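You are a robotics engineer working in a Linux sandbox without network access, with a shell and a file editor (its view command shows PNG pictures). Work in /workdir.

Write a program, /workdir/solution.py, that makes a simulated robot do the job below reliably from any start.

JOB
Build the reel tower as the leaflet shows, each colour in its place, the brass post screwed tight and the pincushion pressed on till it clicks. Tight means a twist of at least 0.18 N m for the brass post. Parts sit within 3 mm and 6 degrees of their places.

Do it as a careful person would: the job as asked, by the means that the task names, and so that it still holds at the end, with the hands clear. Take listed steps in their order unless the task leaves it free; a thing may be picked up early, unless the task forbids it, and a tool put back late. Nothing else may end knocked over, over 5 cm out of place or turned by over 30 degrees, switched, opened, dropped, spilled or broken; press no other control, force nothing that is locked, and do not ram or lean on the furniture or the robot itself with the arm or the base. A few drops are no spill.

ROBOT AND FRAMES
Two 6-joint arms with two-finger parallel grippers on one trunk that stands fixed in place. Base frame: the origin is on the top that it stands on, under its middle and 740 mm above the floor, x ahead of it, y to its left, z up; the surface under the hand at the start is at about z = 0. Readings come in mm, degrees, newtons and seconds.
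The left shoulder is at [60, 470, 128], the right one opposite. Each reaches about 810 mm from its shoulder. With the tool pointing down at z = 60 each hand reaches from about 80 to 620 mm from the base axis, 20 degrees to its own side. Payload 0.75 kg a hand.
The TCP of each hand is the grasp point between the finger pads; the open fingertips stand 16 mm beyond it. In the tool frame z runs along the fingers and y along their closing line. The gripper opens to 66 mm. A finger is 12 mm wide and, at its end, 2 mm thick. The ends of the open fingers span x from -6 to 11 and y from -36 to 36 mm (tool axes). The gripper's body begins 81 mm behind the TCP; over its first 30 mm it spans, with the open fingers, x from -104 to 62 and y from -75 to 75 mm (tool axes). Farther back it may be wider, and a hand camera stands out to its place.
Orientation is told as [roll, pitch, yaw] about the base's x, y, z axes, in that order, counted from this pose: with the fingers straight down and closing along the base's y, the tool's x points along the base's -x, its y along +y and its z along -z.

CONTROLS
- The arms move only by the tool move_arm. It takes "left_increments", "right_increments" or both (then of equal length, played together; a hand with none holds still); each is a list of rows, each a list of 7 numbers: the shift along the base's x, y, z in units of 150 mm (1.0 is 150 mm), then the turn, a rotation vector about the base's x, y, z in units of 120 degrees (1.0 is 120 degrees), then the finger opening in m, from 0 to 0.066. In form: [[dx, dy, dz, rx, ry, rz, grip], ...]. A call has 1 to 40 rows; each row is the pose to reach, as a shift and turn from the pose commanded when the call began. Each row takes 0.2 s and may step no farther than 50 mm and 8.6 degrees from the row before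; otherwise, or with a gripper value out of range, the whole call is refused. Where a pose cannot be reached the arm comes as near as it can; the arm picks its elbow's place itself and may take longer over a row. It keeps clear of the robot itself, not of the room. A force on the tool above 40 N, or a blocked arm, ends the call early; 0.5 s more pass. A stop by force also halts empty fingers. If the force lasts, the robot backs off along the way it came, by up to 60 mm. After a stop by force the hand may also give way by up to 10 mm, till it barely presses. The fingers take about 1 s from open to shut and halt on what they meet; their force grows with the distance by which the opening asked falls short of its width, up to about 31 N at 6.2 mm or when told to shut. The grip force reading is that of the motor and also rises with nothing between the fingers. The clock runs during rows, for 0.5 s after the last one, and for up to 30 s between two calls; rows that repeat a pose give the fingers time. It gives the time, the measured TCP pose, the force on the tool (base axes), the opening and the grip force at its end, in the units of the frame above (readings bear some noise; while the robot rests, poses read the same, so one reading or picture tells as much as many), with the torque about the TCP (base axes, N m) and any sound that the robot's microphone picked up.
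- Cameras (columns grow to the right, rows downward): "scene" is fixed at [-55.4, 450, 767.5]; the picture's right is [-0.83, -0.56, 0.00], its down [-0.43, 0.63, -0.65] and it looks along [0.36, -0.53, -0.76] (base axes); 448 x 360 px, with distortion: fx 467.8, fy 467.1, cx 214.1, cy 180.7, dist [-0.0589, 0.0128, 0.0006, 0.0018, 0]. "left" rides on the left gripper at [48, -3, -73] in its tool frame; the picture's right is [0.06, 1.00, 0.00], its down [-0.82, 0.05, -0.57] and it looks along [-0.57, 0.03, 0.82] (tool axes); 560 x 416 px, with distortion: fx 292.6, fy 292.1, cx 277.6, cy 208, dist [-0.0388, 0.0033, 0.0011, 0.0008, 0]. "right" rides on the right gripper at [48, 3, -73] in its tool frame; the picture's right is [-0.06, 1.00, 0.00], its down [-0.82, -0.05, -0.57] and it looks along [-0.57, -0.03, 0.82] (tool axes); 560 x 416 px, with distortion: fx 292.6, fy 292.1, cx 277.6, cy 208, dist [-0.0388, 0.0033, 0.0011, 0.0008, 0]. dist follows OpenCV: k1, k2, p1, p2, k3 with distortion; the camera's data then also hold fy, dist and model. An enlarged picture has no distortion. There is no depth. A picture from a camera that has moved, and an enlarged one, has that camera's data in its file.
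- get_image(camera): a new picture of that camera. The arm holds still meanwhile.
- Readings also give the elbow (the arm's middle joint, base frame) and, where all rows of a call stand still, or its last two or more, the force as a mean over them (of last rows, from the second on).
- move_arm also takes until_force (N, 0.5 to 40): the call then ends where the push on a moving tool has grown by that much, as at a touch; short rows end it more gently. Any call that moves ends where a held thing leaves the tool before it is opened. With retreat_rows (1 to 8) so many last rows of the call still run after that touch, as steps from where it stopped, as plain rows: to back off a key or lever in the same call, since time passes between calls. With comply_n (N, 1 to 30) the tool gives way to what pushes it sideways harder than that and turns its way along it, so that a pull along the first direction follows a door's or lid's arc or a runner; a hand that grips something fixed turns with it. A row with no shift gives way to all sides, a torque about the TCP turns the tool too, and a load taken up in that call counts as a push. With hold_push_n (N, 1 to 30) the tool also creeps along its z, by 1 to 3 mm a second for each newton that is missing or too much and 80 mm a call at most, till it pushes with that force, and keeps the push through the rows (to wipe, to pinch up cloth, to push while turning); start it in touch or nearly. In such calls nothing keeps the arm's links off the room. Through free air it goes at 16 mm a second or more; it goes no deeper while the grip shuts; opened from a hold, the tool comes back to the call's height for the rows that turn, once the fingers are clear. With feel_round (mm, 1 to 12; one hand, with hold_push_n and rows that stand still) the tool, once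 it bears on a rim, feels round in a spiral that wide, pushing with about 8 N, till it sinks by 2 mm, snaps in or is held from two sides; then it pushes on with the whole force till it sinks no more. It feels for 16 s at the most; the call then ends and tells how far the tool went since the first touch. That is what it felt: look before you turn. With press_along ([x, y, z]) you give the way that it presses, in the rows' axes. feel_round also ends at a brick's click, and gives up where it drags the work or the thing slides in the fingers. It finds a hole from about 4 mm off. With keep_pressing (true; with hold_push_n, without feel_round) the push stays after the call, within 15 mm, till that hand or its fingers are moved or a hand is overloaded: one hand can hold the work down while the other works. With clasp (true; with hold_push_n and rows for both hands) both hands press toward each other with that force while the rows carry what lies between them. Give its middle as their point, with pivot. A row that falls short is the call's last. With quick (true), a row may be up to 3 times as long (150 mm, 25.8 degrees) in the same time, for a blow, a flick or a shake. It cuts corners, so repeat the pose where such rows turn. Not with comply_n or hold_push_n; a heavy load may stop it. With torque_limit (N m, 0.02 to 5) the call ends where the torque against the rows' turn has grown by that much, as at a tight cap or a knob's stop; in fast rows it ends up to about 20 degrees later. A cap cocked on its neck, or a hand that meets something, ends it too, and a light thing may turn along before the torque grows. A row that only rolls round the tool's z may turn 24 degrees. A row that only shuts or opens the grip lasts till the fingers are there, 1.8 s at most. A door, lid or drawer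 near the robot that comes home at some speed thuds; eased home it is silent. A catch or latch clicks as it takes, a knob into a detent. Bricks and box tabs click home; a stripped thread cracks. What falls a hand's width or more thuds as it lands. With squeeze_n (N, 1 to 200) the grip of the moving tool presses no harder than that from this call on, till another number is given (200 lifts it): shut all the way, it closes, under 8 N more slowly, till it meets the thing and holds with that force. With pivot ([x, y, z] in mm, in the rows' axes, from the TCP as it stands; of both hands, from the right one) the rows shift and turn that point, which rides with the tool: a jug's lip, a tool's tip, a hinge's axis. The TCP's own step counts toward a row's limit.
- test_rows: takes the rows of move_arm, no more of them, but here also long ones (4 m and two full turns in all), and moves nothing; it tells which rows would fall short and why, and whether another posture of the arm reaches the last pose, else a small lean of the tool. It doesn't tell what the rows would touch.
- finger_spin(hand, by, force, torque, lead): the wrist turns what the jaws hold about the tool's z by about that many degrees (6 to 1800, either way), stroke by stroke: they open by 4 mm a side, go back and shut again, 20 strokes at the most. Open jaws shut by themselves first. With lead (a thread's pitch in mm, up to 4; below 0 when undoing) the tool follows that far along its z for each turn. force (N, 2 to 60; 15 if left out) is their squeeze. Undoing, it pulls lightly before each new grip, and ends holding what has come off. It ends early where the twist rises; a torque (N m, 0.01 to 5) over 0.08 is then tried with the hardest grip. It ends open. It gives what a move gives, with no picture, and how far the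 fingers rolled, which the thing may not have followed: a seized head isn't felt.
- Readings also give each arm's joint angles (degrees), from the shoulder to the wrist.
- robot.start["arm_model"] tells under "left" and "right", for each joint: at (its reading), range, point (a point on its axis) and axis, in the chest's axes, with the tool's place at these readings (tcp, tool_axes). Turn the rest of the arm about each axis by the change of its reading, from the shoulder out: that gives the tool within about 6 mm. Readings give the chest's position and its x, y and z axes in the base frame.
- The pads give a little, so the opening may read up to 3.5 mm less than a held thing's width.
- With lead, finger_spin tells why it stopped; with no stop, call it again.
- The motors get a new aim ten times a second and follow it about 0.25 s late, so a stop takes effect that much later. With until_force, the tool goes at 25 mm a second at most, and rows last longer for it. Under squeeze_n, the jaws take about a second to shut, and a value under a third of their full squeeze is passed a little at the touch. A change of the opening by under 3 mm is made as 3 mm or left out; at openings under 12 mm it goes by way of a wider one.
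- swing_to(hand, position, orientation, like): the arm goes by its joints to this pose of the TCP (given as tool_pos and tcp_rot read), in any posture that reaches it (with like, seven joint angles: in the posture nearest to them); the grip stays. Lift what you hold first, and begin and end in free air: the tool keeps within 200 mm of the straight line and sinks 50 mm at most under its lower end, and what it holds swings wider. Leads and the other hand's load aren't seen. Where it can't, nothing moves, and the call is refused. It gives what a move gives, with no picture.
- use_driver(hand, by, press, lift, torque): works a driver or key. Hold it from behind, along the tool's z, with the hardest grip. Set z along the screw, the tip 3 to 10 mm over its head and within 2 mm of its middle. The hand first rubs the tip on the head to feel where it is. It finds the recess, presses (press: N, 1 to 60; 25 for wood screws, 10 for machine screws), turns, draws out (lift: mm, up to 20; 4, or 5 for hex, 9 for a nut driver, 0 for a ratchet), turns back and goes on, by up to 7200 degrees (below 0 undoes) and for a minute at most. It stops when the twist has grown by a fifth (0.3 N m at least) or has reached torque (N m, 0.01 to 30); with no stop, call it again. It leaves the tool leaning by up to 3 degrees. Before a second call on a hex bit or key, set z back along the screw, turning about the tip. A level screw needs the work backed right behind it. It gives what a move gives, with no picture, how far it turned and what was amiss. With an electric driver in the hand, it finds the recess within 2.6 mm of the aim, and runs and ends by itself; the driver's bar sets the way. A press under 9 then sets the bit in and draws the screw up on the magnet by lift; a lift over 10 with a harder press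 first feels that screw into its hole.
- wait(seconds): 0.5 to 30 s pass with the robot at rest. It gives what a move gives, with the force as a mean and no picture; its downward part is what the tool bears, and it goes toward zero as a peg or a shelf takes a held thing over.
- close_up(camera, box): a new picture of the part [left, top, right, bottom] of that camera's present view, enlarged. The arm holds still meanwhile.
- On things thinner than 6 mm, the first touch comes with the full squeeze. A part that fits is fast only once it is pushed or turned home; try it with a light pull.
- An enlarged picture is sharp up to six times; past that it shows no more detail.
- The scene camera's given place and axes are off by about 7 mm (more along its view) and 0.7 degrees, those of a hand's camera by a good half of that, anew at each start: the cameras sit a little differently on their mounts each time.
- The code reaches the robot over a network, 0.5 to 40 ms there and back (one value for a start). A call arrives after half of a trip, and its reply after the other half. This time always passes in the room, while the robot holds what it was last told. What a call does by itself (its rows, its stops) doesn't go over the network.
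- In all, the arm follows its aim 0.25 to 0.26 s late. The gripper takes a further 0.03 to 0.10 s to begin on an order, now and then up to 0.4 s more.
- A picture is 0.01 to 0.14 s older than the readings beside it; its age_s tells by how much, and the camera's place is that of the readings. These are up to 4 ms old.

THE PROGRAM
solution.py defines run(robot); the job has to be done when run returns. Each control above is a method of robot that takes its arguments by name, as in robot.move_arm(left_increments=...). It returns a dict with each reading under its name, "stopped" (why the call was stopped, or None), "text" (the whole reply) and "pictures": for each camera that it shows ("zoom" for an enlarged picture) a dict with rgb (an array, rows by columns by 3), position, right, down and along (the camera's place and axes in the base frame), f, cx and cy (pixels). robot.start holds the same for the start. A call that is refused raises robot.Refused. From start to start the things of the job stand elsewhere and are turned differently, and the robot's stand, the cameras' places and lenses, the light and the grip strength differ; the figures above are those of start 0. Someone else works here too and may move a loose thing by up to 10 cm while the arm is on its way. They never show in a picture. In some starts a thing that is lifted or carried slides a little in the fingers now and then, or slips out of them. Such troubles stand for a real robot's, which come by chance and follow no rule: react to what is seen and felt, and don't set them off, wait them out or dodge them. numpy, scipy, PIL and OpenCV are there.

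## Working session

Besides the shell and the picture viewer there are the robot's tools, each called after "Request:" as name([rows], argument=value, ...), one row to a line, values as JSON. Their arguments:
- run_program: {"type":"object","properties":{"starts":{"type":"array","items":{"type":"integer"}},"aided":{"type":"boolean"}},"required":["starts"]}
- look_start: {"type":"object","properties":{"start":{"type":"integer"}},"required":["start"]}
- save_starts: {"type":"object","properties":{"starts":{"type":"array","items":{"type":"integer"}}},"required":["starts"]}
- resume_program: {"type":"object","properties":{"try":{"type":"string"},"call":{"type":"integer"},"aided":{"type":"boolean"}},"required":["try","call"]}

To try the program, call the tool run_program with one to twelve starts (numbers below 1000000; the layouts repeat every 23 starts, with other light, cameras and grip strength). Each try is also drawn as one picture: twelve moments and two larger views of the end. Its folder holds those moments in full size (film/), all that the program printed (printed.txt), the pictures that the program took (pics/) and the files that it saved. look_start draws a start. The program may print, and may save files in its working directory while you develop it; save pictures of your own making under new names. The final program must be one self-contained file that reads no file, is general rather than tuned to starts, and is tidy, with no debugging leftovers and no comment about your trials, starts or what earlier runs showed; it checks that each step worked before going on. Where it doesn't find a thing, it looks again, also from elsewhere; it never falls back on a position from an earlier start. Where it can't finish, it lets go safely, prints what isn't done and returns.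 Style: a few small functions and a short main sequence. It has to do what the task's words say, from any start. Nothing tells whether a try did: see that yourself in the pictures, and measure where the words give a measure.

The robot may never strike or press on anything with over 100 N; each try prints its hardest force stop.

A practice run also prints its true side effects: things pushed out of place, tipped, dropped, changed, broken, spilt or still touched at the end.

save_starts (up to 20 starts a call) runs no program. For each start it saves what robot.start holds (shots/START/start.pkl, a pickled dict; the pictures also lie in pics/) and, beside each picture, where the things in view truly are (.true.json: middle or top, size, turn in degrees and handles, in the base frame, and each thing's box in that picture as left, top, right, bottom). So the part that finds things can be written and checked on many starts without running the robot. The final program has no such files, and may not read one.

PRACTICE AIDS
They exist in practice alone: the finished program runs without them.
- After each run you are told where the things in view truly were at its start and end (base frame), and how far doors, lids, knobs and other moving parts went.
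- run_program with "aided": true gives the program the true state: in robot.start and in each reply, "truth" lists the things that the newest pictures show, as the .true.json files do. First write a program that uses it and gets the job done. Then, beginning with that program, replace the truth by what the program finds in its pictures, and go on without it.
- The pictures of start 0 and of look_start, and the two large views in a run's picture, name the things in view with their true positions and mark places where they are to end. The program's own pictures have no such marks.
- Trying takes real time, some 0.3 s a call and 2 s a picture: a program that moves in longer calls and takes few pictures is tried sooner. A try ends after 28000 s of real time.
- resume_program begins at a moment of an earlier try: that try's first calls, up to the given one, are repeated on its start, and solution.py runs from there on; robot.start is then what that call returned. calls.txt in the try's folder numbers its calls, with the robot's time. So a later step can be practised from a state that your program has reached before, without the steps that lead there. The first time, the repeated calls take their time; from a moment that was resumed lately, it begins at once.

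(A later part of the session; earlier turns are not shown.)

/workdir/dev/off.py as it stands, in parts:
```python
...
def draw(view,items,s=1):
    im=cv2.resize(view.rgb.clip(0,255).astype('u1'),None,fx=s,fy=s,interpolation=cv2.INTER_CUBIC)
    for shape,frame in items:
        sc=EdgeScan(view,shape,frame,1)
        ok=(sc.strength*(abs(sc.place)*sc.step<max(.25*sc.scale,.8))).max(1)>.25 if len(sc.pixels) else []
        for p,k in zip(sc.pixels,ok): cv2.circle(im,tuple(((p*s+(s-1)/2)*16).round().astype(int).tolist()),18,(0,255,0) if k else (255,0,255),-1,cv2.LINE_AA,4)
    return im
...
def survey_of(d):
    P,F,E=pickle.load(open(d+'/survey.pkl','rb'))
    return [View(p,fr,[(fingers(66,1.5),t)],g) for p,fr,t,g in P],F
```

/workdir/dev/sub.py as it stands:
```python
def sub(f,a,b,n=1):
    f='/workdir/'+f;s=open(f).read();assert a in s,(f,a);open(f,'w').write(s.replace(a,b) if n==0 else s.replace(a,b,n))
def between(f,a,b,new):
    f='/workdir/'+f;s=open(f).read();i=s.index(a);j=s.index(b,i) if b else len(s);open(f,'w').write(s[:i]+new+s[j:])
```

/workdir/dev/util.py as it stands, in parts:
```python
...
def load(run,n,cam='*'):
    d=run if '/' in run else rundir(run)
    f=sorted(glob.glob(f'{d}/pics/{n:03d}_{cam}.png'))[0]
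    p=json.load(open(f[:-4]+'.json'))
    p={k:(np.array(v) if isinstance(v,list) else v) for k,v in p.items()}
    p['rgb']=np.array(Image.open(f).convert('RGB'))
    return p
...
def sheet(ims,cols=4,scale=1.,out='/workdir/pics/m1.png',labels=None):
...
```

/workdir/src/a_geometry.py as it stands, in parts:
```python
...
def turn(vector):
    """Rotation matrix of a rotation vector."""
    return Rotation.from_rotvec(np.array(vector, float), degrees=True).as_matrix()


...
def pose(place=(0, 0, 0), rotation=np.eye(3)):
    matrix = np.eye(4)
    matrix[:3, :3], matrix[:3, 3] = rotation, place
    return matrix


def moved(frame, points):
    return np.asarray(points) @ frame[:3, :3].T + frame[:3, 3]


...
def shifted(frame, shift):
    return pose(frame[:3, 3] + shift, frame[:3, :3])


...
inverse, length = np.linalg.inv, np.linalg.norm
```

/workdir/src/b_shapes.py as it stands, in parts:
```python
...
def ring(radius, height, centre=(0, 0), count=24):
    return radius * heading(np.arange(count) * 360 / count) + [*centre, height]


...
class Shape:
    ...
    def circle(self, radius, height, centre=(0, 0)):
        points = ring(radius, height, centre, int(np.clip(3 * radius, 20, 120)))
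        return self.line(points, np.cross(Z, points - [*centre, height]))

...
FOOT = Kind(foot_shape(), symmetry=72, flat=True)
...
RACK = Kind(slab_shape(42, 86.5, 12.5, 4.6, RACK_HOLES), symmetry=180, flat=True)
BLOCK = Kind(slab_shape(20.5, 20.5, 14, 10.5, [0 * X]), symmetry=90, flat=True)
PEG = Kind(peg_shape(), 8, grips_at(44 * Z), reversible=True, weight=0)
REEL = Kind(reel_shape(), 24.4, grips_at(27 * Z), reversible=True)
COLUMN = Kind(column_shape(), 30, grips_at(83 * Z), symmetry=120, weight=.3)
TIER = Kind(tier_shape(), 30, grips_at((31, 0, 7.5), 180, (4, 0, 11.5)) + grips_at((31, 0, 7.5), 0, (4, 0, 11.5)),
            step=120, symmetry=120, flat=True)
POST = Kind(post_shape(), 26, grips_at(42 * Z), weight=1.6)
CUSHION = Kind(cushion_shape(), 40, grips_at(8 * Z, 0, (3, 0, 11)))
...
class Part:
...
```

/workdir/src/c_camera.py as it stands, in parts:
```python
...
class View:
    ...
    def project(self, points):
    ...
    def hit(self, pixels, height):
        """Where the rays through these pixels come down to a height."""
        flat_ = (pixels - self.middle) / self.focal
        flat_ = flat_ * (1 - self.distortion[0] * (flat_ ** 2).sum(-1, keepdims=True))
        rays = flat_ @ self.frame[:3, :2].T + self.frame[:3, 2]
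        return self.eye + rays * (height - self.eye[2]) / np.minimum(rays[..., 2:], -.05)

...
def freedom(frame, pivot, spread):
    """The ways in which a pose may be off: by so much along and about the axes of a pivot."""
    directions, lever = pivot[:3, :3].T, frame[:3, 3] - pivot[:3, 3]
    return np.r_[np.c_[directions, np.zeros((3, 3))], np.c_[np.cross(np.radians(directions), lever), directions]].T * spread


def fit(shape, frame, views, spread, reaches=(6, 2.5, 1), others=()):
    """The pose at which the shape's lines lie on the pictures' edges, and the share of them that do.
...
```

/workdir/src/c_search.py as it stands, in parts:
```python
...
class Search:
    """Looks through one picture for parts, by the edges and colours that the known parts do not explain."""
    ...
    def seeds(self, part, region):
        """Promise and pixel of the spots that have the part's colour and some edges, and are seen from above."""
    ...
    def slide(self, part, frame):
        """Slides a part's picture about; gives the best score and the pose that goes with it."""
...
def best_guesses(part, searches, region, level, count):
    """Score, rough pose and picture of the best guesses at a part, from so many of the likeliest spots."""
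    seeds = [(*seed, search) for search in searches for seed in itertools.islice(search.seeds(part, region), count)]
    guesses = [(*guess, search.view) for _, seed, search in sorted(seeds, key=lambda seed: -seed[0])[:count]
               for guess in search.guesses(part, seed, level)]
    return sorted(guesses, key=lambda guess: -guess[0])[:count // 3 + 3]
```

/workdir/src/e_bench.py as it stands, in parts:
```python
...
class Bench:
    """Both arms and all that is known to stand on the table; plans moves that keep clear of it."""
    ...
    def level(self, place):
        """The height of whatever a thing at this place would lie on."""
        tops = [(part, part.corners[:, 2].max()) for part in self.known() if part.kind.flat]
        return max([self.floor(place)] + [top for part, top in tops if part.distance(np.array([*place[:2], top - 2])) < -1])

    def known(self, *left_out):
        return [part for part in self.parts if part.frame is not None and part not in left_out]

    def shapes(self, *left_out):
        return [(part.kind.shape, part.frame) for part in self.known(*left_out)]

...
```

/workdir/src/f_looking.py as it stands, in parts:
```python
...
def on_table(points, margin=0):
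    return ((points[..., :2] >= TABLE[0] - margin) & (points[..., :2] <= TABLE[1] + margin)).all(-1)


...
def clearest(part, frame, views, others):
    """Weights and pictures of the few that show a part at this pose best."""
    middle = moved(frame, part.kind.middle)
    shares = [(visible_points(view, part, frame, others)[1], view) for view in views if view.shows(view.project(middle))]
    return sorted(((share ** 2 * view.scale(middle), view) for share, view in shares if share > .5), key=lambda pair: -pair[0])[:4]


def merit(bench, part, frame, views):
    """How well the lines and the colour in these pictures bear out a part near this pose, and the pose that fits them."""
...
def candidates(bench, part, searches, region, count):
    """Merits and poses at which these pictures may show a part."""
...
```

View /workdir/pics/m1.png

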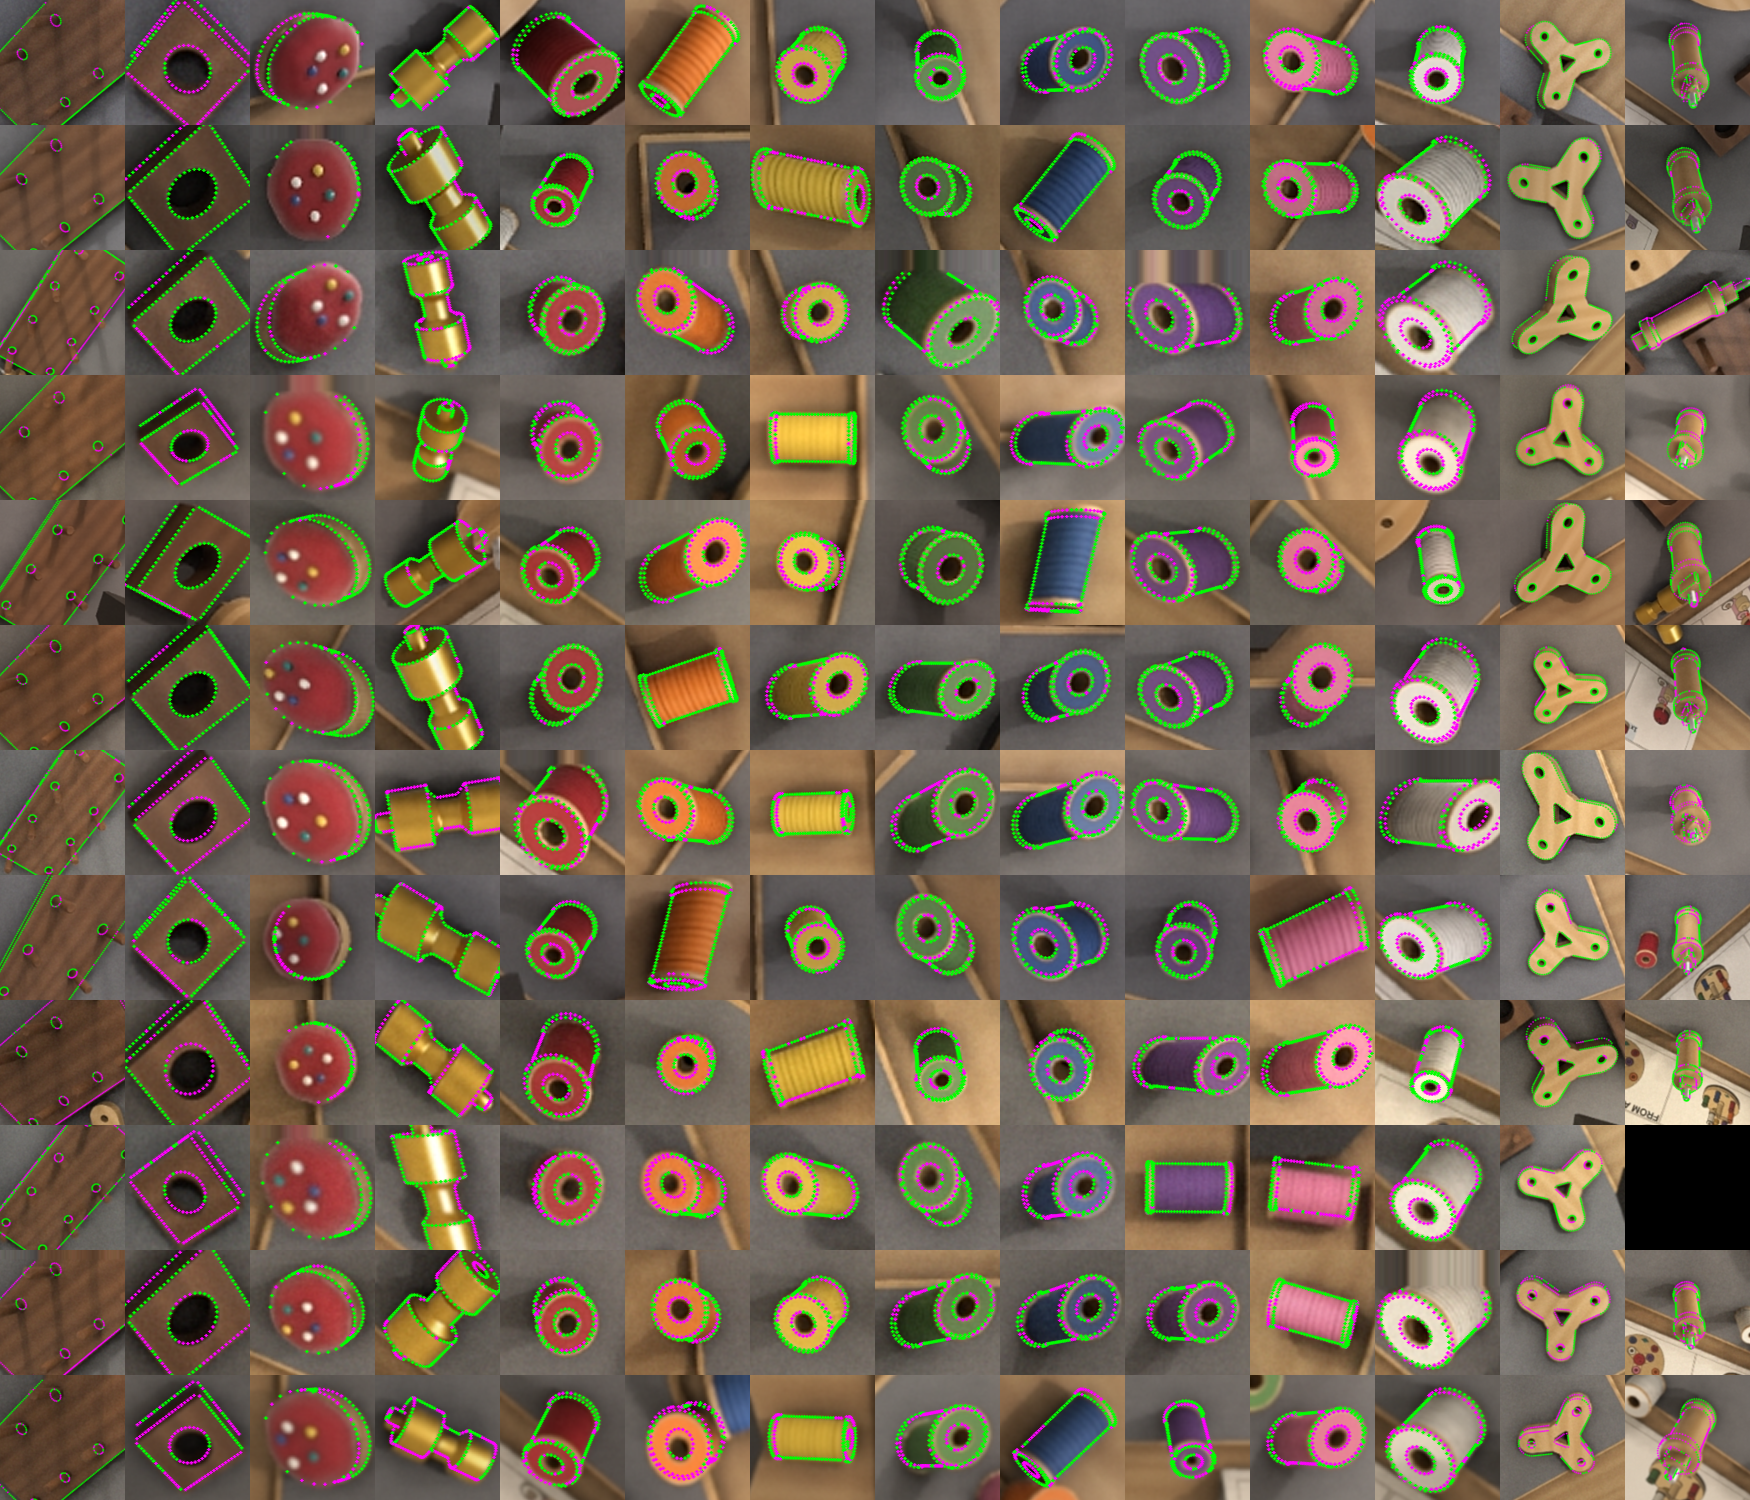

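```bash
cd /workdir && cat > /tmp/d5.py <<'E'
import sys,time; sys.path.insert(0,'dev')
from off import *
for s in range(23):
    T={}
    for f in glob.glob(f'shots/{s}/pics/*.true.json'):
        j=json.load(open(f));j=j if isinstance(j,list) else j.get('things',j)
        for t in j:
            if any(k in t['name'] for k in('column','post','tier','cushion','foot')): T[t['name']]=t
    print(s,' | '.join(f"{k.split()[-1]} {t.get('centre',t.get('top'))} t{t.get('tilt')}" for k,t in sorted(T.items())))
E
python3 /tmp/d5.py
```

```text
0 
1 
2 column [417.0, -72.0, 67.0] t0 | tier [311.0, 279.0, 14.0] t11
3 
4 
5 column [445.0, 30.0, 67.0] t0
6 
7 column [424.0, -188.0, 67.0] t0
8 
9 column [436.0, 115.0, 67.0] t0
10 column [492.0, 104.0, 67.0] t0
11 
12 column [494.0, 13.0, 67.0] t0
13 post [468.0, -45.0, 22.0] t87 | column [423.0, -261.0, 67.0] t0 | tier [413.0, 224.0, 16.0] t0
14 
15 column [454.0, -3.0, 67.0] t0 | tier [418.0, 259.0, 16.0] t0
16 column [491.0, -180.0, 67.0] t0
17 
18 
19 
20 
21 
22 column [475.0, -167.0, 67.0] t0
```

```bash
cd /workdir && cat > /tmp/d6.py <<'E'
import sys,time; sys.path.insert(0,'dev')
from off import *
K=dict(rack=RACK,block=BLOCK,cushion=CUSHION,post=POST,tier=TIER,column=COLUMN,peg=PEG,foot=FOOT)
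s=18;d=f'runs/019_start{s}';V,F=survey_of(d);P=[Part(n,K.get(n,REEL),'wood',f) for n,f in pickle.load(open(d+'/found.pkl','rb'))]
B=Bench.__new__(Bench);B.foot=P[0];B.parts=P;B.surveyed=True
p=[p for p in P if p.name=='column'][0];print(F[:3,3])
S=[Search(v,B.known()) for v in V];region=lambda x:on_table(x,70)&(x[...,0]<F[0,3]+225)
ims=[]
for w,f,_ in candidates(B,p,S,region,30): print(round(w,2),f[:3,3],f[:3,2])
v=V[12];b=v.hit(np.array([230/.8,(1182-996)/.8]),15);print(b)
for z in (0,9):
  for yaw in (0,40,80):
    w,f=merit(B,p,pose([*b[:2],z],turn(yaw*Z)),V);print(round(w,2),f[:3,3],f[:3,2])
for _,v in clearest(p,f,V,[]):
    im=draw(v,[(p.kind.shape,f)],3);ims.append(cv2.getRectSubPix(im,(300,300),tuple(map(float,v.project(moved(f,57*Z))*3))))
    s=Search(v,B.known());m=v.project(moved(f,57*Z))
    print(s.slide(p,f)[0],[(k,round(float(h),3),int(length(x-m))) for k,(h,x) in enumerate(itertools.islice(s.seeds(p,region),30)) if length(x-m)<50])
sheet(ims,4,1)
E
OMP_NUM_THREADS=1 python3 /tmp/d6.py
```

```text
[297.41 -20.36  33.  ]
0.21 [499.04  43.47   2.11] [ 0.   -0.02  1.  ]
0.22 [491.49  47.55   3.33] [0.05 0.04 1.  ]
[505.33  50.24  15.  ]
0.21 [494.66  51.22  -0.45] [ 0. -0.  1.]
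0.23 [493.05  48.88   1.56] [0.02 0.02 1.  ]
0.2 [495.04  51.82  -0.92] [ 0.   -0.01  1.  ]
0.29 [494.7   51.15   7.65] [-0.01 -0.02  1.  ]
0.32 [494.38  50.21   9.39] [-0.01 -0.01  1.  ]
0.33 [494.54  50.72   8.11] [-0.01 -0.01  1.  ]
0.38274637 [(1, 0.062, 5), (19, 0.006, 47)]
0.6013509 [(0, 0.12, 5), (20, 0.004, 45), (23, 0.002, 49)]
0.4705278 [(0, 0.089, 7), (7, 0.029, 46), (25, 0.004, 44)]
0.5225382 [(0, 0.098, 10), (12, 0.014, 43), (20, 0.006, 44), (25, 0.002, 41)]
```

```bash
cd /workdir && python3 - <<'E'
import sys; sys.path.insert(0,'dev')
from sub import *
between('src/f_looking.py','def candidates','def find','''def candidates(bench, part, searches, region, count):
    """Merits and poses at which these pictures may show a part."""
    tried, kind = [], part.kind
    for _, guess, view in best_guesses(part, searches, region, bench.level, count):
        middle = moved(guess, kind.middle)
        guess, support = fit(kind.shape, guess, [view], freedom(guess, pose(middle), [4, 4, 3, 4, 4, 6]), (6, 2.5, 1), bench.shapes(part))
        sight, lowest = view.eye - middle, moved(guess, kind.shape.corners)[:, 2].min()
        for floor in {bench.level(point) for point in middle + ring(14, 0, count=4) if support > .5}:
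            frame = shifted(guess, sight * (floor - lowest) / sight[2])
            marks = moved(frame, [0 * Z, 2 * kind.middle, 20 * X * kind.flat])
            if all(abs(marks - other).max() > 4 for other in tried):
                tried.append(marks)
                yield *merit(bench, part, frame, [search.view for search in searches]), part


''')
E
export OMP_NUM_THREADS=1; (python3 dev/t2.py 2 5 6 7 9 12 > /tmp/a.txt 2>&1 & python3 dev/t2.py 13 15 16 18 20 22 > /tmp/b.txt 2>&1; wait); cat /tmp/a.txt /tmp/b.txt
```

```text
2: rac 0.63 blo 0.83/0.32 cus 0.73 pos 0.56 red 0.63 ora 0.65 yel 0.54 gre 0.52 blu 0.62 pur 0.66 pin 0.41 whi 0.63 tie 0.70 col 0.54 57
5: rac 0.59 blo 0.81/0.27 cus 0.86 pos 0.50 red 0.56 ora 0.49 yel 0.64 gre 0.54 blu 0.51 pur 0.65 pin 0.51 whi 0.60/0.26 tie 0.81 col 0.54 46
6: rac 0.60 blo 0.79 cus 0.65 pos 0.52/0.41 red 0.54 ora 0.35 yel 0.52 gre 0.52 blu 0.42 pur 0.56 pin 0.40 whi 0.56 tie 0.86 col 0.60 44
7: rac 0.62 blo 0.82 cus 0.57 pos 0.46 red 0.32 ora 0.42 yel 0.54 gre 0.35 blu 0.44 pur 0.44 pin 0.39 whi 0.52 tie 0.65 col 0.47 56
9: rac 0.65 blo 0.88 cus 0.67 pos 0.58/0.38 red 0.49 ora 0.40 yel 0.41 gre 0.67 blu 0.51 pur 0.56 pin 0.43 whi 0.66 tie 0.80 col 0.51 44
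12: rac 0.64 blo 0.85/0.26 cus 0.79 pos 0.59/0.38 red 0.69 ora 0.68 yel 0.43 gre 0.64 blu 0.34 pur 0.60 pin 0.39 whi 0.61 tie 0.81 col 0.47 56
13: rac 0.63 blo 0.83/0.35 cus 0.60 pos 0.70 red 0.62 ora 0.49 yel 0.60 gre 0.57 blu 0.37 pur 0.62 pin 0.40 whi 0.40 tie 0.79 col 0.47 63
15: rac 0.64 blo 0.83 cus 0.57 pos 0.58 red 0.59 ora 0.62 yel 0.53 gre 0.57 blu 0.53 pur 0.57 pin 0.62 whi 0.54 tie 0.74 col 0.54 44
16: rac 0.62 blo 0.82/0.29 cus 0.73 pos 0.59 red 0.66 ora 0.36 yel 0.64 gre 0.56 blu 0.47 pur 0.58 pin 0.48 whi 0.63/0.34 tie 0.79 col 0.58 47
18: rac 0.54 blo 0.87 cus 0.49 pos 0.42 red 0.37 ora 0.36 yel 0.39 gre 0.35 blu 0.34 pur 0.60 pin 0.47 whi 0.51 tie 0.39 col 0.34 40
20: rac 0.61 blo 0.76/0.29 cus 0.61 pos 0.63 red 0.56 ora 0.44 yel 0.49 gre 0.51 blu 0.48 pur 0.54 pin 0.59 whi 0.53 tie 0.80 col 0.50 43
22: rac 0.65 blo 0.78/0.30 cus 0.66 pos 0.48 red 0.49 ora 0.35 yel 0.38 gre 0.37 blu 0.49 pur 0.49 pin 0.34 whi 0.46 tie 0.75 col 0.43 46
```

```bash
cd /workdir && cat dev/exp4.py | head -40; ls runs | tail -20; cat > /tmp/d7.py <<'E'
import sys,time; sys.path.insert(0,'dev')
from off import *
ims=[]
V,F=survey_of('runs/019_start7')
def rings(v,c,L):
    im=cv2.resize(v.rgb.astype('u1'),None,fx=1.5,fy=1.5,interpolation=cv2.INTER_CUBIC)
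    for r,h in L:
        for p in v.project(ring(r,h,c,60)): cv2.circle(im,tuple((p*1.5).astype(int).tolist()),1,(0,255,0),-1)
    return im
for k in (0,9,10): ims.append(rings(V[k],(0,0),[(60,0),(25,100),(25,200)]))
for k in (9,10,12): ims.append(rings(V[k],(60,-470),[(90,0),(45,100),(45,170)]))
sheet(ims,3,.75)
E
python3 /tmp/d7.py
```

```text
def body(robot):
    B=Bench(robot);a,b=B.arms;W=start0(B)
    for arm in(a,b): arm.follow(arm.joint_path(arm.joints,PARKED))
    F=W['foot'].frame
    calib(b,F,[(110,45,230),(140,50,280),(80,50,280),(100,55,340),(125,45,220)])
    S=PEG.shape
    for n,(ri,hi,mode) in enumerate([(3,4,'plain'),(7,3,'feel'),(2,0,'feel0'),(6,2,'plain')]):
        peg=W[f'peg{ri}'];goal=F@pose(FOOT_HOLES[hi]-10*Z)
        c,grip,goal=B.best_grip(b,peg,goal,PEG.grips);print('plan',c,angle_between(grip[:3,2],-Z),b.joints_for(peg.frame@grip),b.joints_for(goal@grip))
        b.opening=28.;G=peg.frame@grip
        B.travel(b,shifted(G,-50*G[:3,2]))
        v=b.look(peg.corners);P,s=fit(S,peg.frame,[v],[3,3,1,1,1,.1],(7,2,1));print('peg',P[:3,3],s);shot(v,[(S,P)],'peg')
        G=shifted(G,moved(P,56*Z)-G[:3,3])
        b.glide(G,10,within=1.5);say(b,'at peg')
        b.grip(0);say(b,'shut');H=inverse(b.tool)@P;print(H[:3,3]);b.held,b.in_hand=peg,H
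        b.glide(shifted(G,Z*30),10);say(b,'lifted')
        B.travel(b,shifted(goal,20*Z)@grip)
        for k in range(3):
            v=b.look();Fl,s=fit(FOOT.shape,F,[v],[3,3,3,1,1,1],(6,2.5,1));
            Pn,s2=fit(S,b.tool@H,[v],[2,2,2,2,2,2],(5,2,1));shot(v,[(FOOT.shape,Fl),(S,Pn)],'wide')
            hole=moved(Fl,FOOT_HOLES[hi]);v2=b.look(np.r_[moved(Pn,S.corners[S.corners[:,2]<5]),hole+ring(8,0)])
            Pn,s2=fit(S,Pn,[v,v2],[1,1,1,1,1,1],(2,1));v.occluders.append((S,Pn));v2.occluders.append((S,Pn))
            Fl,s=fit(FOOT.shape,Fl,[v,v2],[1,1,1,.5,.5,.5],(2,1));hole=moved(Fl,FOOT_HOLES[hi]);v2.occluders.pop();shot(v2,[(FOOT.shape,Fl),(S,Pn)],'zoom')
            H=inverse(b.tool)@Pn
            print('foot',difference(F,Fl),s,'peg in hand',H[:3,3],H[:3,2],s2,'tip-hole',Pn[:3,3]-hole,'lean',Pn[:3,2]-Fl[:3,2])
            if k==1: break
            ax=np.cross(Pn[:3,2],Fl[:3,2])*57.3
            want=pose(hole+4*Z,turn(ax)@Pn[:3,:3]);b.glide(want@inverse(H),10,within=.8);say(b,'hover')
        if mode=='plain':
            for dz in(-2,-6,-10,-16,-22,-28):
                b.glide(pose(hole+dz*Z,want[:3,:3])@inverse(H),2);say(b,f'down {dz}');print((b.tool@H)[:3,3]-hole)
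        else:
            r=b.send([np.zeros(6)]*5,hold_push_n=12,feel_round=4,press_along=[0,0,-1]);say(b,'feel');print(r['text'],(b.tool@H)[:3,3]-hole);b.aim=None
        v=b.look();shot(v,[(S,b.tool@H)],'in');shot(b.look(hole+ring(14,0)),[],'in')
        b.grip(22);say(b,'open');b.held=None;b.glide(shifted(b.tool,Z*20-30*b.tool[:3,2]),10)
        v=b.look();Pn,s=fit(S,pose(hole-10*Z),[v],[1,1,4,2,2,1],(8,3,1));print('after',Pn[:3,3]-hole,Pn[:3,2],s);shot(v,[(S,Pn)],'after');peg.frame=Pn
    B.travel(b,b.tool_at(PARKED))
011_start0
012_start0
013_start0
014_start0
015_start0
016_start0
017_start0
018_start10
019_start12
019_start13
019_start15
019_start16
019_start18
019_start2
019_start20
019_start22
019_start5
019_start6
019_start7
019_start9
```

View /workdir/pics/m1.png

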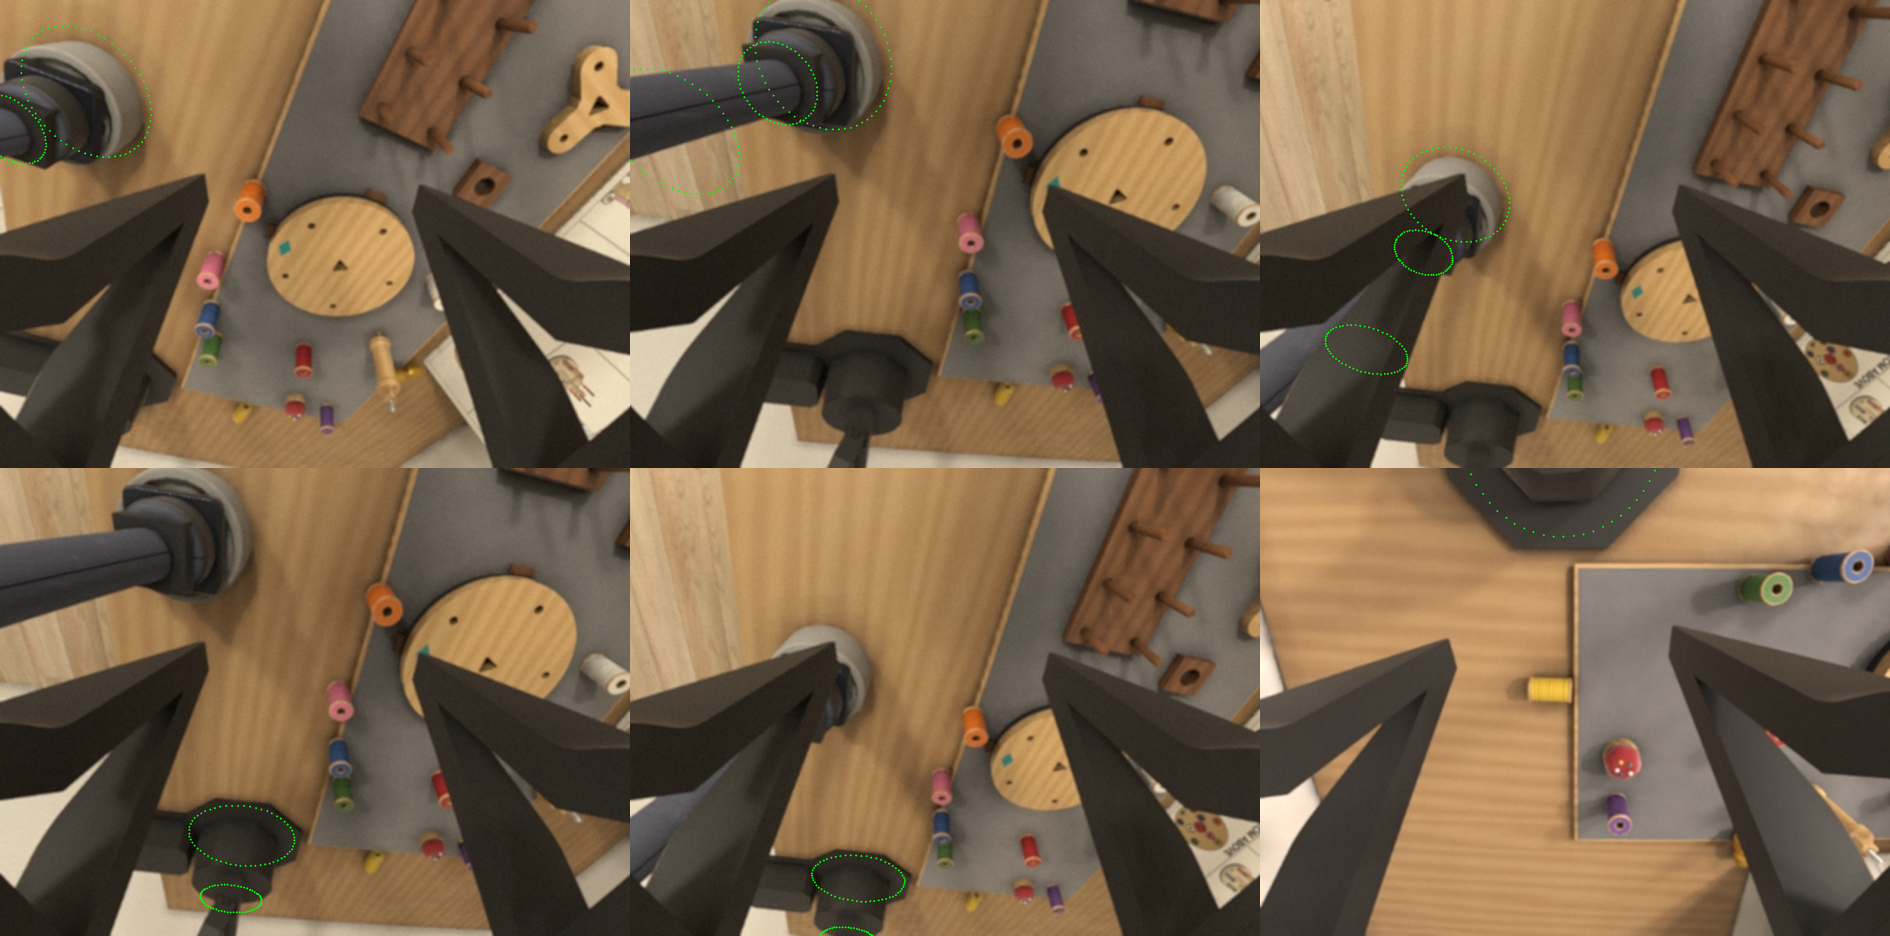

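```bash
cd /workdir && ls runs/016_start0 | head -30; cat runs/016_start0/dev.txt | cut -c1-260 | tail -30; python3 - <<'E'
import pickle
for r in ('015','016'):
  for l in pickle.load(open(f'/workdir/runs/{r}_start0/log.pkl','rb')):
    if l['name']=='finger_spin': print(r,l['args'],{k:v for k,v in l['res'].items() if not k.startswith(('left','right','chest')) and k not in('text','truth')}, l['res']['text'][:400].replace('\n',' | '))
E
```

```text
calls.txt
dev.txt
film
film.png
follows.pkl
log.pkl
pics
printed.txt
solution.py
v001.jpg
v002.jpg
v003.jpg
   grip # 352 t 629.0 F [2.6, 3.3, -0.3] w 25.2 30.9  
[0.14, -0.07, -0.01] [ 55.05  12.48  85.35   1.8   81.26 -60.32]
0 [0.18, -0.08, 0.1] [ 55.03  12.43  85.4    1.78  81.22 -59.13] [3.0, 4.8, -0.2] None ['stopped', 'text', 'clock', 'pictures']
1 [0.08, 0.01, 0.27] [ 55.03  12.32  85.59   1.76  81.11 -57.93] [3.6, 4.5, 0.2] None ['stopped', 'text', 'clock', 'pictures']
2 [-0.17, 0.0, 0.32] [ 55.04  12.27  85.66   1.74  81.05 -56.72] [4.9, 5.8, 1.5] None ['stopped', 'text', 'clock', 'pictures']
   spin # 360 t 650.2 F [0.4, -0.1, -1.6] w 39.4 0.2 the twist at the wrist rose to the torque asked for {'fingers rolled': 47.0, 'strokes': 2}
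clock: 650.2
left_tool_pos: [310.5, 471.3, 385.2]
left_tcp_rot: [0.1, -10.6, 0.0]
left_contact_force: [0.1, 0.5, 0.1]
left_mean force: [-0.06, 0.24, 0.01]
left_wrist_torque: [0.0, 0.0, 0.04]
left_grip_width: 43.4
left_finger_force: 0.2
left_joint angles: [-0.3, -19.8, 0.0, 79.5, 0.0, 109.7, -0.3]
left_elbow: [15.0, 469.9, 430.0]
right_tool_pos: [296.9, -118.7, 167.2]
right_tcp_rot: [1.7, -1.2, 54.0]
right_contact_force: [0.4, -0.1, -1.6]
right_mean force: [-0.2, -0.42, -0.66]
right_wrist_torque: [0.04, -0.06, 0.0]
right_grip_width: 39.4
right_finger_force: 0.2
right_joint angles: [55.2, 12.4, 0.0, 85.5, 1.7, 80.9, 0.9]
right_elbow: [129.9, -369.1, 407.9]
chest position: [-0.0, 0.2, 128.0]
chest axes: [[1.0, 0.0, 0.0], [0.0, 1.0, 0.0], [0.0, 0.0, 1.0]]
fingers rolled: 47.0
strokes: 2
stopped: the twist at the wrist rose to the torque asked for
015 {'hand': 'right', 'by': 1080, 'force': 15, 'torque': 0.25, 'lead': 1.0} {'stopped': None, 'clock': 618.5, 'fingers rolled': 950.0, 'strokes': 6, 'pictures': {}} clock: 618.5 | left_tool_pos: [310.5, 471.3, 385.2] | left_tcp_rot: [0.1, -10.6, 0.0] | left_contact_force: [1.3, -0.1, -0.4] | left_mean force: [0.1, 0.17, 0.3] | left_wrist_torque: [0.0, -0.01, 0.0] | left_grip_width: 43.4 | left_finger_force: 0.0 | left_joint angles: [-0.3, -19.8, 0.0, 79.5, 0.0, 109.7, -0.3] | left_elbow: [15.0, 470.2, 430.0] | right_tool_pos: [296.2, -112.8, 169.5] | right_tcp_rot: [-2.4, -0.3, -9
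016 {'hand': 'right', 'by': 360, 'force': 15, 'torque': 0.25, 'lead': 1.0} {'stopped': 'the twist at the wrist rose to the torque asked for', 'clock': 650.2, 'fingers rolled': 47.0, 'strokes': 2, 'pictures': {}} clock: 650.2 | left_tool_pos: [310.5, 471.3, 385.2] | left_tcp_rot: [0.1, -10.6, 0.0] | left_contact_force: [0.1, 0.5, 0.1] | left_mean force: [-0.06, 0.24, 0.01] | left_wrist_torque: [0.0, 0.0, 0.04] | left_grip_width: 43.4 | left_finger_force: 0.2 | left_joint angles: [-0.3, -19.8, 0.0, 79.5, 0.0, 109.7, -0.3] | left_elbow: [15.0, 469.9, 430.0] | right_tool_pos: [296.9, -118.7, 167.2] | right_tcp_rot: [1.7, -1.2, 54.
```

```bash
cd /workdir && cut -c1-150 runs/013_start0/dev.txt | sed -n '1,400p' | grep -v calibrated | awk '/==/{print;next} /^   v/{printf "%s %s; ",$2,$3;next} /push|home/{printf "[%s %s %s %s] ",$1,$2,$3,$4;next} /checkpoint/{print ""}' ; cut -c1-150 runs/017_start0/dev.txt | awk '/==/{print;next} /^   v/{printf "%s %s; ",$2,$3;next} /push|home/{printf "[%s %s %s %s] ",$1,$2,$3,$4;next} /checkpoint/{print ""}'
```

```text
== peg3 right 8.5 (34, array([ 70.,  58.,  33.,  15.,  56., -24.]), array([ 59.,  27.,  89., -22.,  89., 140.]))
peg3 0.98; foot 1.00; peg3 0.98; foot 1.00; [push 0 sunk 4.7] [home 0 left -0.6] peg3 0.97; 
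== peg2 right 4.0 (24, array([ 70.,  51.,  44.,  11.,  62., -23.]), array([ 58.,  -5., 131.,   3.,  29.,  -3.]))
peg2 0.89; foot 0.97; peg2 1.00; foot 0.92; [push 0 sunk 1.9] [push 8 sunk 1.9] 10 ; foot 0.98; peg2 1.00; foot 0.93; [push 0 sunk 2.5] [push 8 sunk 5.1] [home 0 left -1.1] peg2 0.99; 
== peg7 left 7.7 (34, array([  34.,   23.,   97.,   24.,   84., -142.]), array([ 66.,  48.,  52., -16.,  50.,  25.]))
peg7 0.95; foot 0.94; peg7 0.95; foot 0.98; [push 0 sunk 1.1] [push 8 sunk 1.2] 19 ; foot 1.00; peg7 0.85; foot 1.00; [push 0 sunk 5.7] [home 0 left -1.3] peg7 0.95; 
== peg6 left 1.7 (12, array([ 53.,  10., 112.,  -3.,  47.,   6.]), array([71., 43., 55.,  0., 71., -7.]))
peg6 0.79; foot 0.77; peg6 0.95; foot 0.77; [push 0 sunk 3.6] [home 0 left -0.6] peg6 0.81; 
== peg1 left 1.6 (12, array([ 62.,  11., 110.,  -2.,  48.,  -0.]), array([64., 44., 53., -2., 71.,  1.]))
peg1 0.57; foot 0.89; peg1 0.98; foot 0.92; [push 0 sunk 3.4] [push 8 sunk 7.2] [home 0 left -0.0] peg1 0.82; 
== yellow right 0.4 (0, array([11., 22., 96.,  2., 62., -4.]), array([47., 26., 85.,  3., 69., 16.]))
yellow 0.90; foot 0.95; yellow 0.88; peg7 0.88; [push 0 sunk 5.8] [home 0 left 0.3] yellow 0.98; 
== orange right 14.6 (54, array([ 99.,  13., 126., -43.,  55., -52.]), array([ 74.,  48.,  61., -44.,  99., 123.]))
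orange 0.97; foot 0.97; orange 0.97; peg1 0.98; [push 0 sunk 5.0] [home 0 left 4.0] [home 5 left 3.9] [home 10 left 3.8] orange 0.92; 
== red right 0.4 (0, array([ 36.,  27.,  88.,   2.,  65., -24.]), array([64., 19., 95.,  2., 64.,  3.]))
red 0.95; foot 0.99; red 0.94; peg6 0.86; [push 0 sunk 5.8] [home 0 left 1.0] red 0.96; 
== blue right 0.2 (0, array([ 50., -16., 145.,   2.,  50.,   5.]), array([ 59.,  10., 110.,   2.,  61.,  -1.]))
blue 0.96; foot 0.95; blue 0.96; peg2 0.90; [push 0 sunk 5.5] [home 0 left 0.5] blue 0.95; 
== green right 0.5 (0, array([ 76.,  38.,  68.,   2.,  73., -15.]), array([ 47.,  12., 106.,   3.,  60.,   0.]))
green 0.95; foot 0.98; green 0.92; peg3 0.86; [push 0 sunk 5.3] [home 0 left 0.2] green 0.97; 
== column right 0.3 (0, array([46., 34., 64.,  2., 81., 15.]), array([55., 16., 92.,  2., 72., -5.]))
column 0.78; foot 1.00; column 0.70; foot 0.99; [push 0 sunk 5.1] [home 0 left -1.2] column 0.81; 
== tier left 5.7 (24, array([  23.,   51.,   51.,   19.,   92., -127.]), array([70., 37., 58., -5., 62.,  8.]))
tier 0.97; foot 0.96; tier 0.93; column 0.70; [push 0 sunk 1.8] [push 8 sunk 2.0] 68 ; foot 1.00; tier 0.97; column 0.69; [push 0 sunk 6.5] [home 0 left -1.1] tier 0.83; 
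== peg0 right 2.2 (12, array([70., 37., 67., -1., 63., 11.]), array([ 54.,  -1., 105.,   3.,  63.,  -5.]))
peg0 0.78; foot 1.00; peg0 0.96; tier 0.86; [push 0 sunk 5.8] [home 0 left -0.8] peg0 0.87; 
== peg4 right 3.6 (12, array([65., 42., 58.,  1., 67.,  5.]), array([  47.,   23.,   72.,   10.,   93., -131.]))
peg4 0.80; foot 1.00; peg4 1.00; tier 0.89; [push 0 sunk 3.8] [home 0 left -0.2] peg4 0.84; 
== peg5 left 3.4 (24, array([ 55.,  10., 114.,   3.,  33., -11.]), array([ 67.,  35.,  55.,   2.,  67., -12.]))
peg5 0.74; foot 1.00; peg5 0.96; tier 0.80; [push 0 sunk 6.2] [home 0 left -0.4] peg5 0.87; 
== pink right 4.9 (0, array([-11., -18., 147.,   2.,  51.,   3.]), array([51., 17., 81.,  1., 81., 52.]))
pink 0.89; foot 1.00; pink 0.87; peg4 0.76; [push 0 sunk 6.6] [home 0 left -0.4] pink 0.96; 
== purple right 2.8 (0, array([ -2.,  -0., 128.,   2.,  52.,  -3.]), array([ 59.,  16.,  82.,   2.,  80., -60.]))
purple 0.94; foot 1.00; purple 0.92; peg5 0.90; [push 0 sunk 6.2] [home 0 left 0.7] purple 0.95; 
== white right 2.9 (12, array([ 20.,   9., 117.,   0.,  41.,   6.]), array([ 55.,  -1., 105.,   3.,  62.,  -5.]))
white 0.94; foot 1.00; white 0.91; peg0 0.86; [push 0 sunk 5.1] [home 0 left 0.5] white 0.93; 
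cushion 0.92; foot 1.00; cushion 0.86; post 0.82; [push 0 sunk 5.5] 
[push 0 left [-0.08] [push 5 left [] [push 10 left [0.81] [push 15 left [0.77] [push 20 left [0.31] [push 25 left [0.35] [push 30 left [0.41] cushion 0.90; 
```

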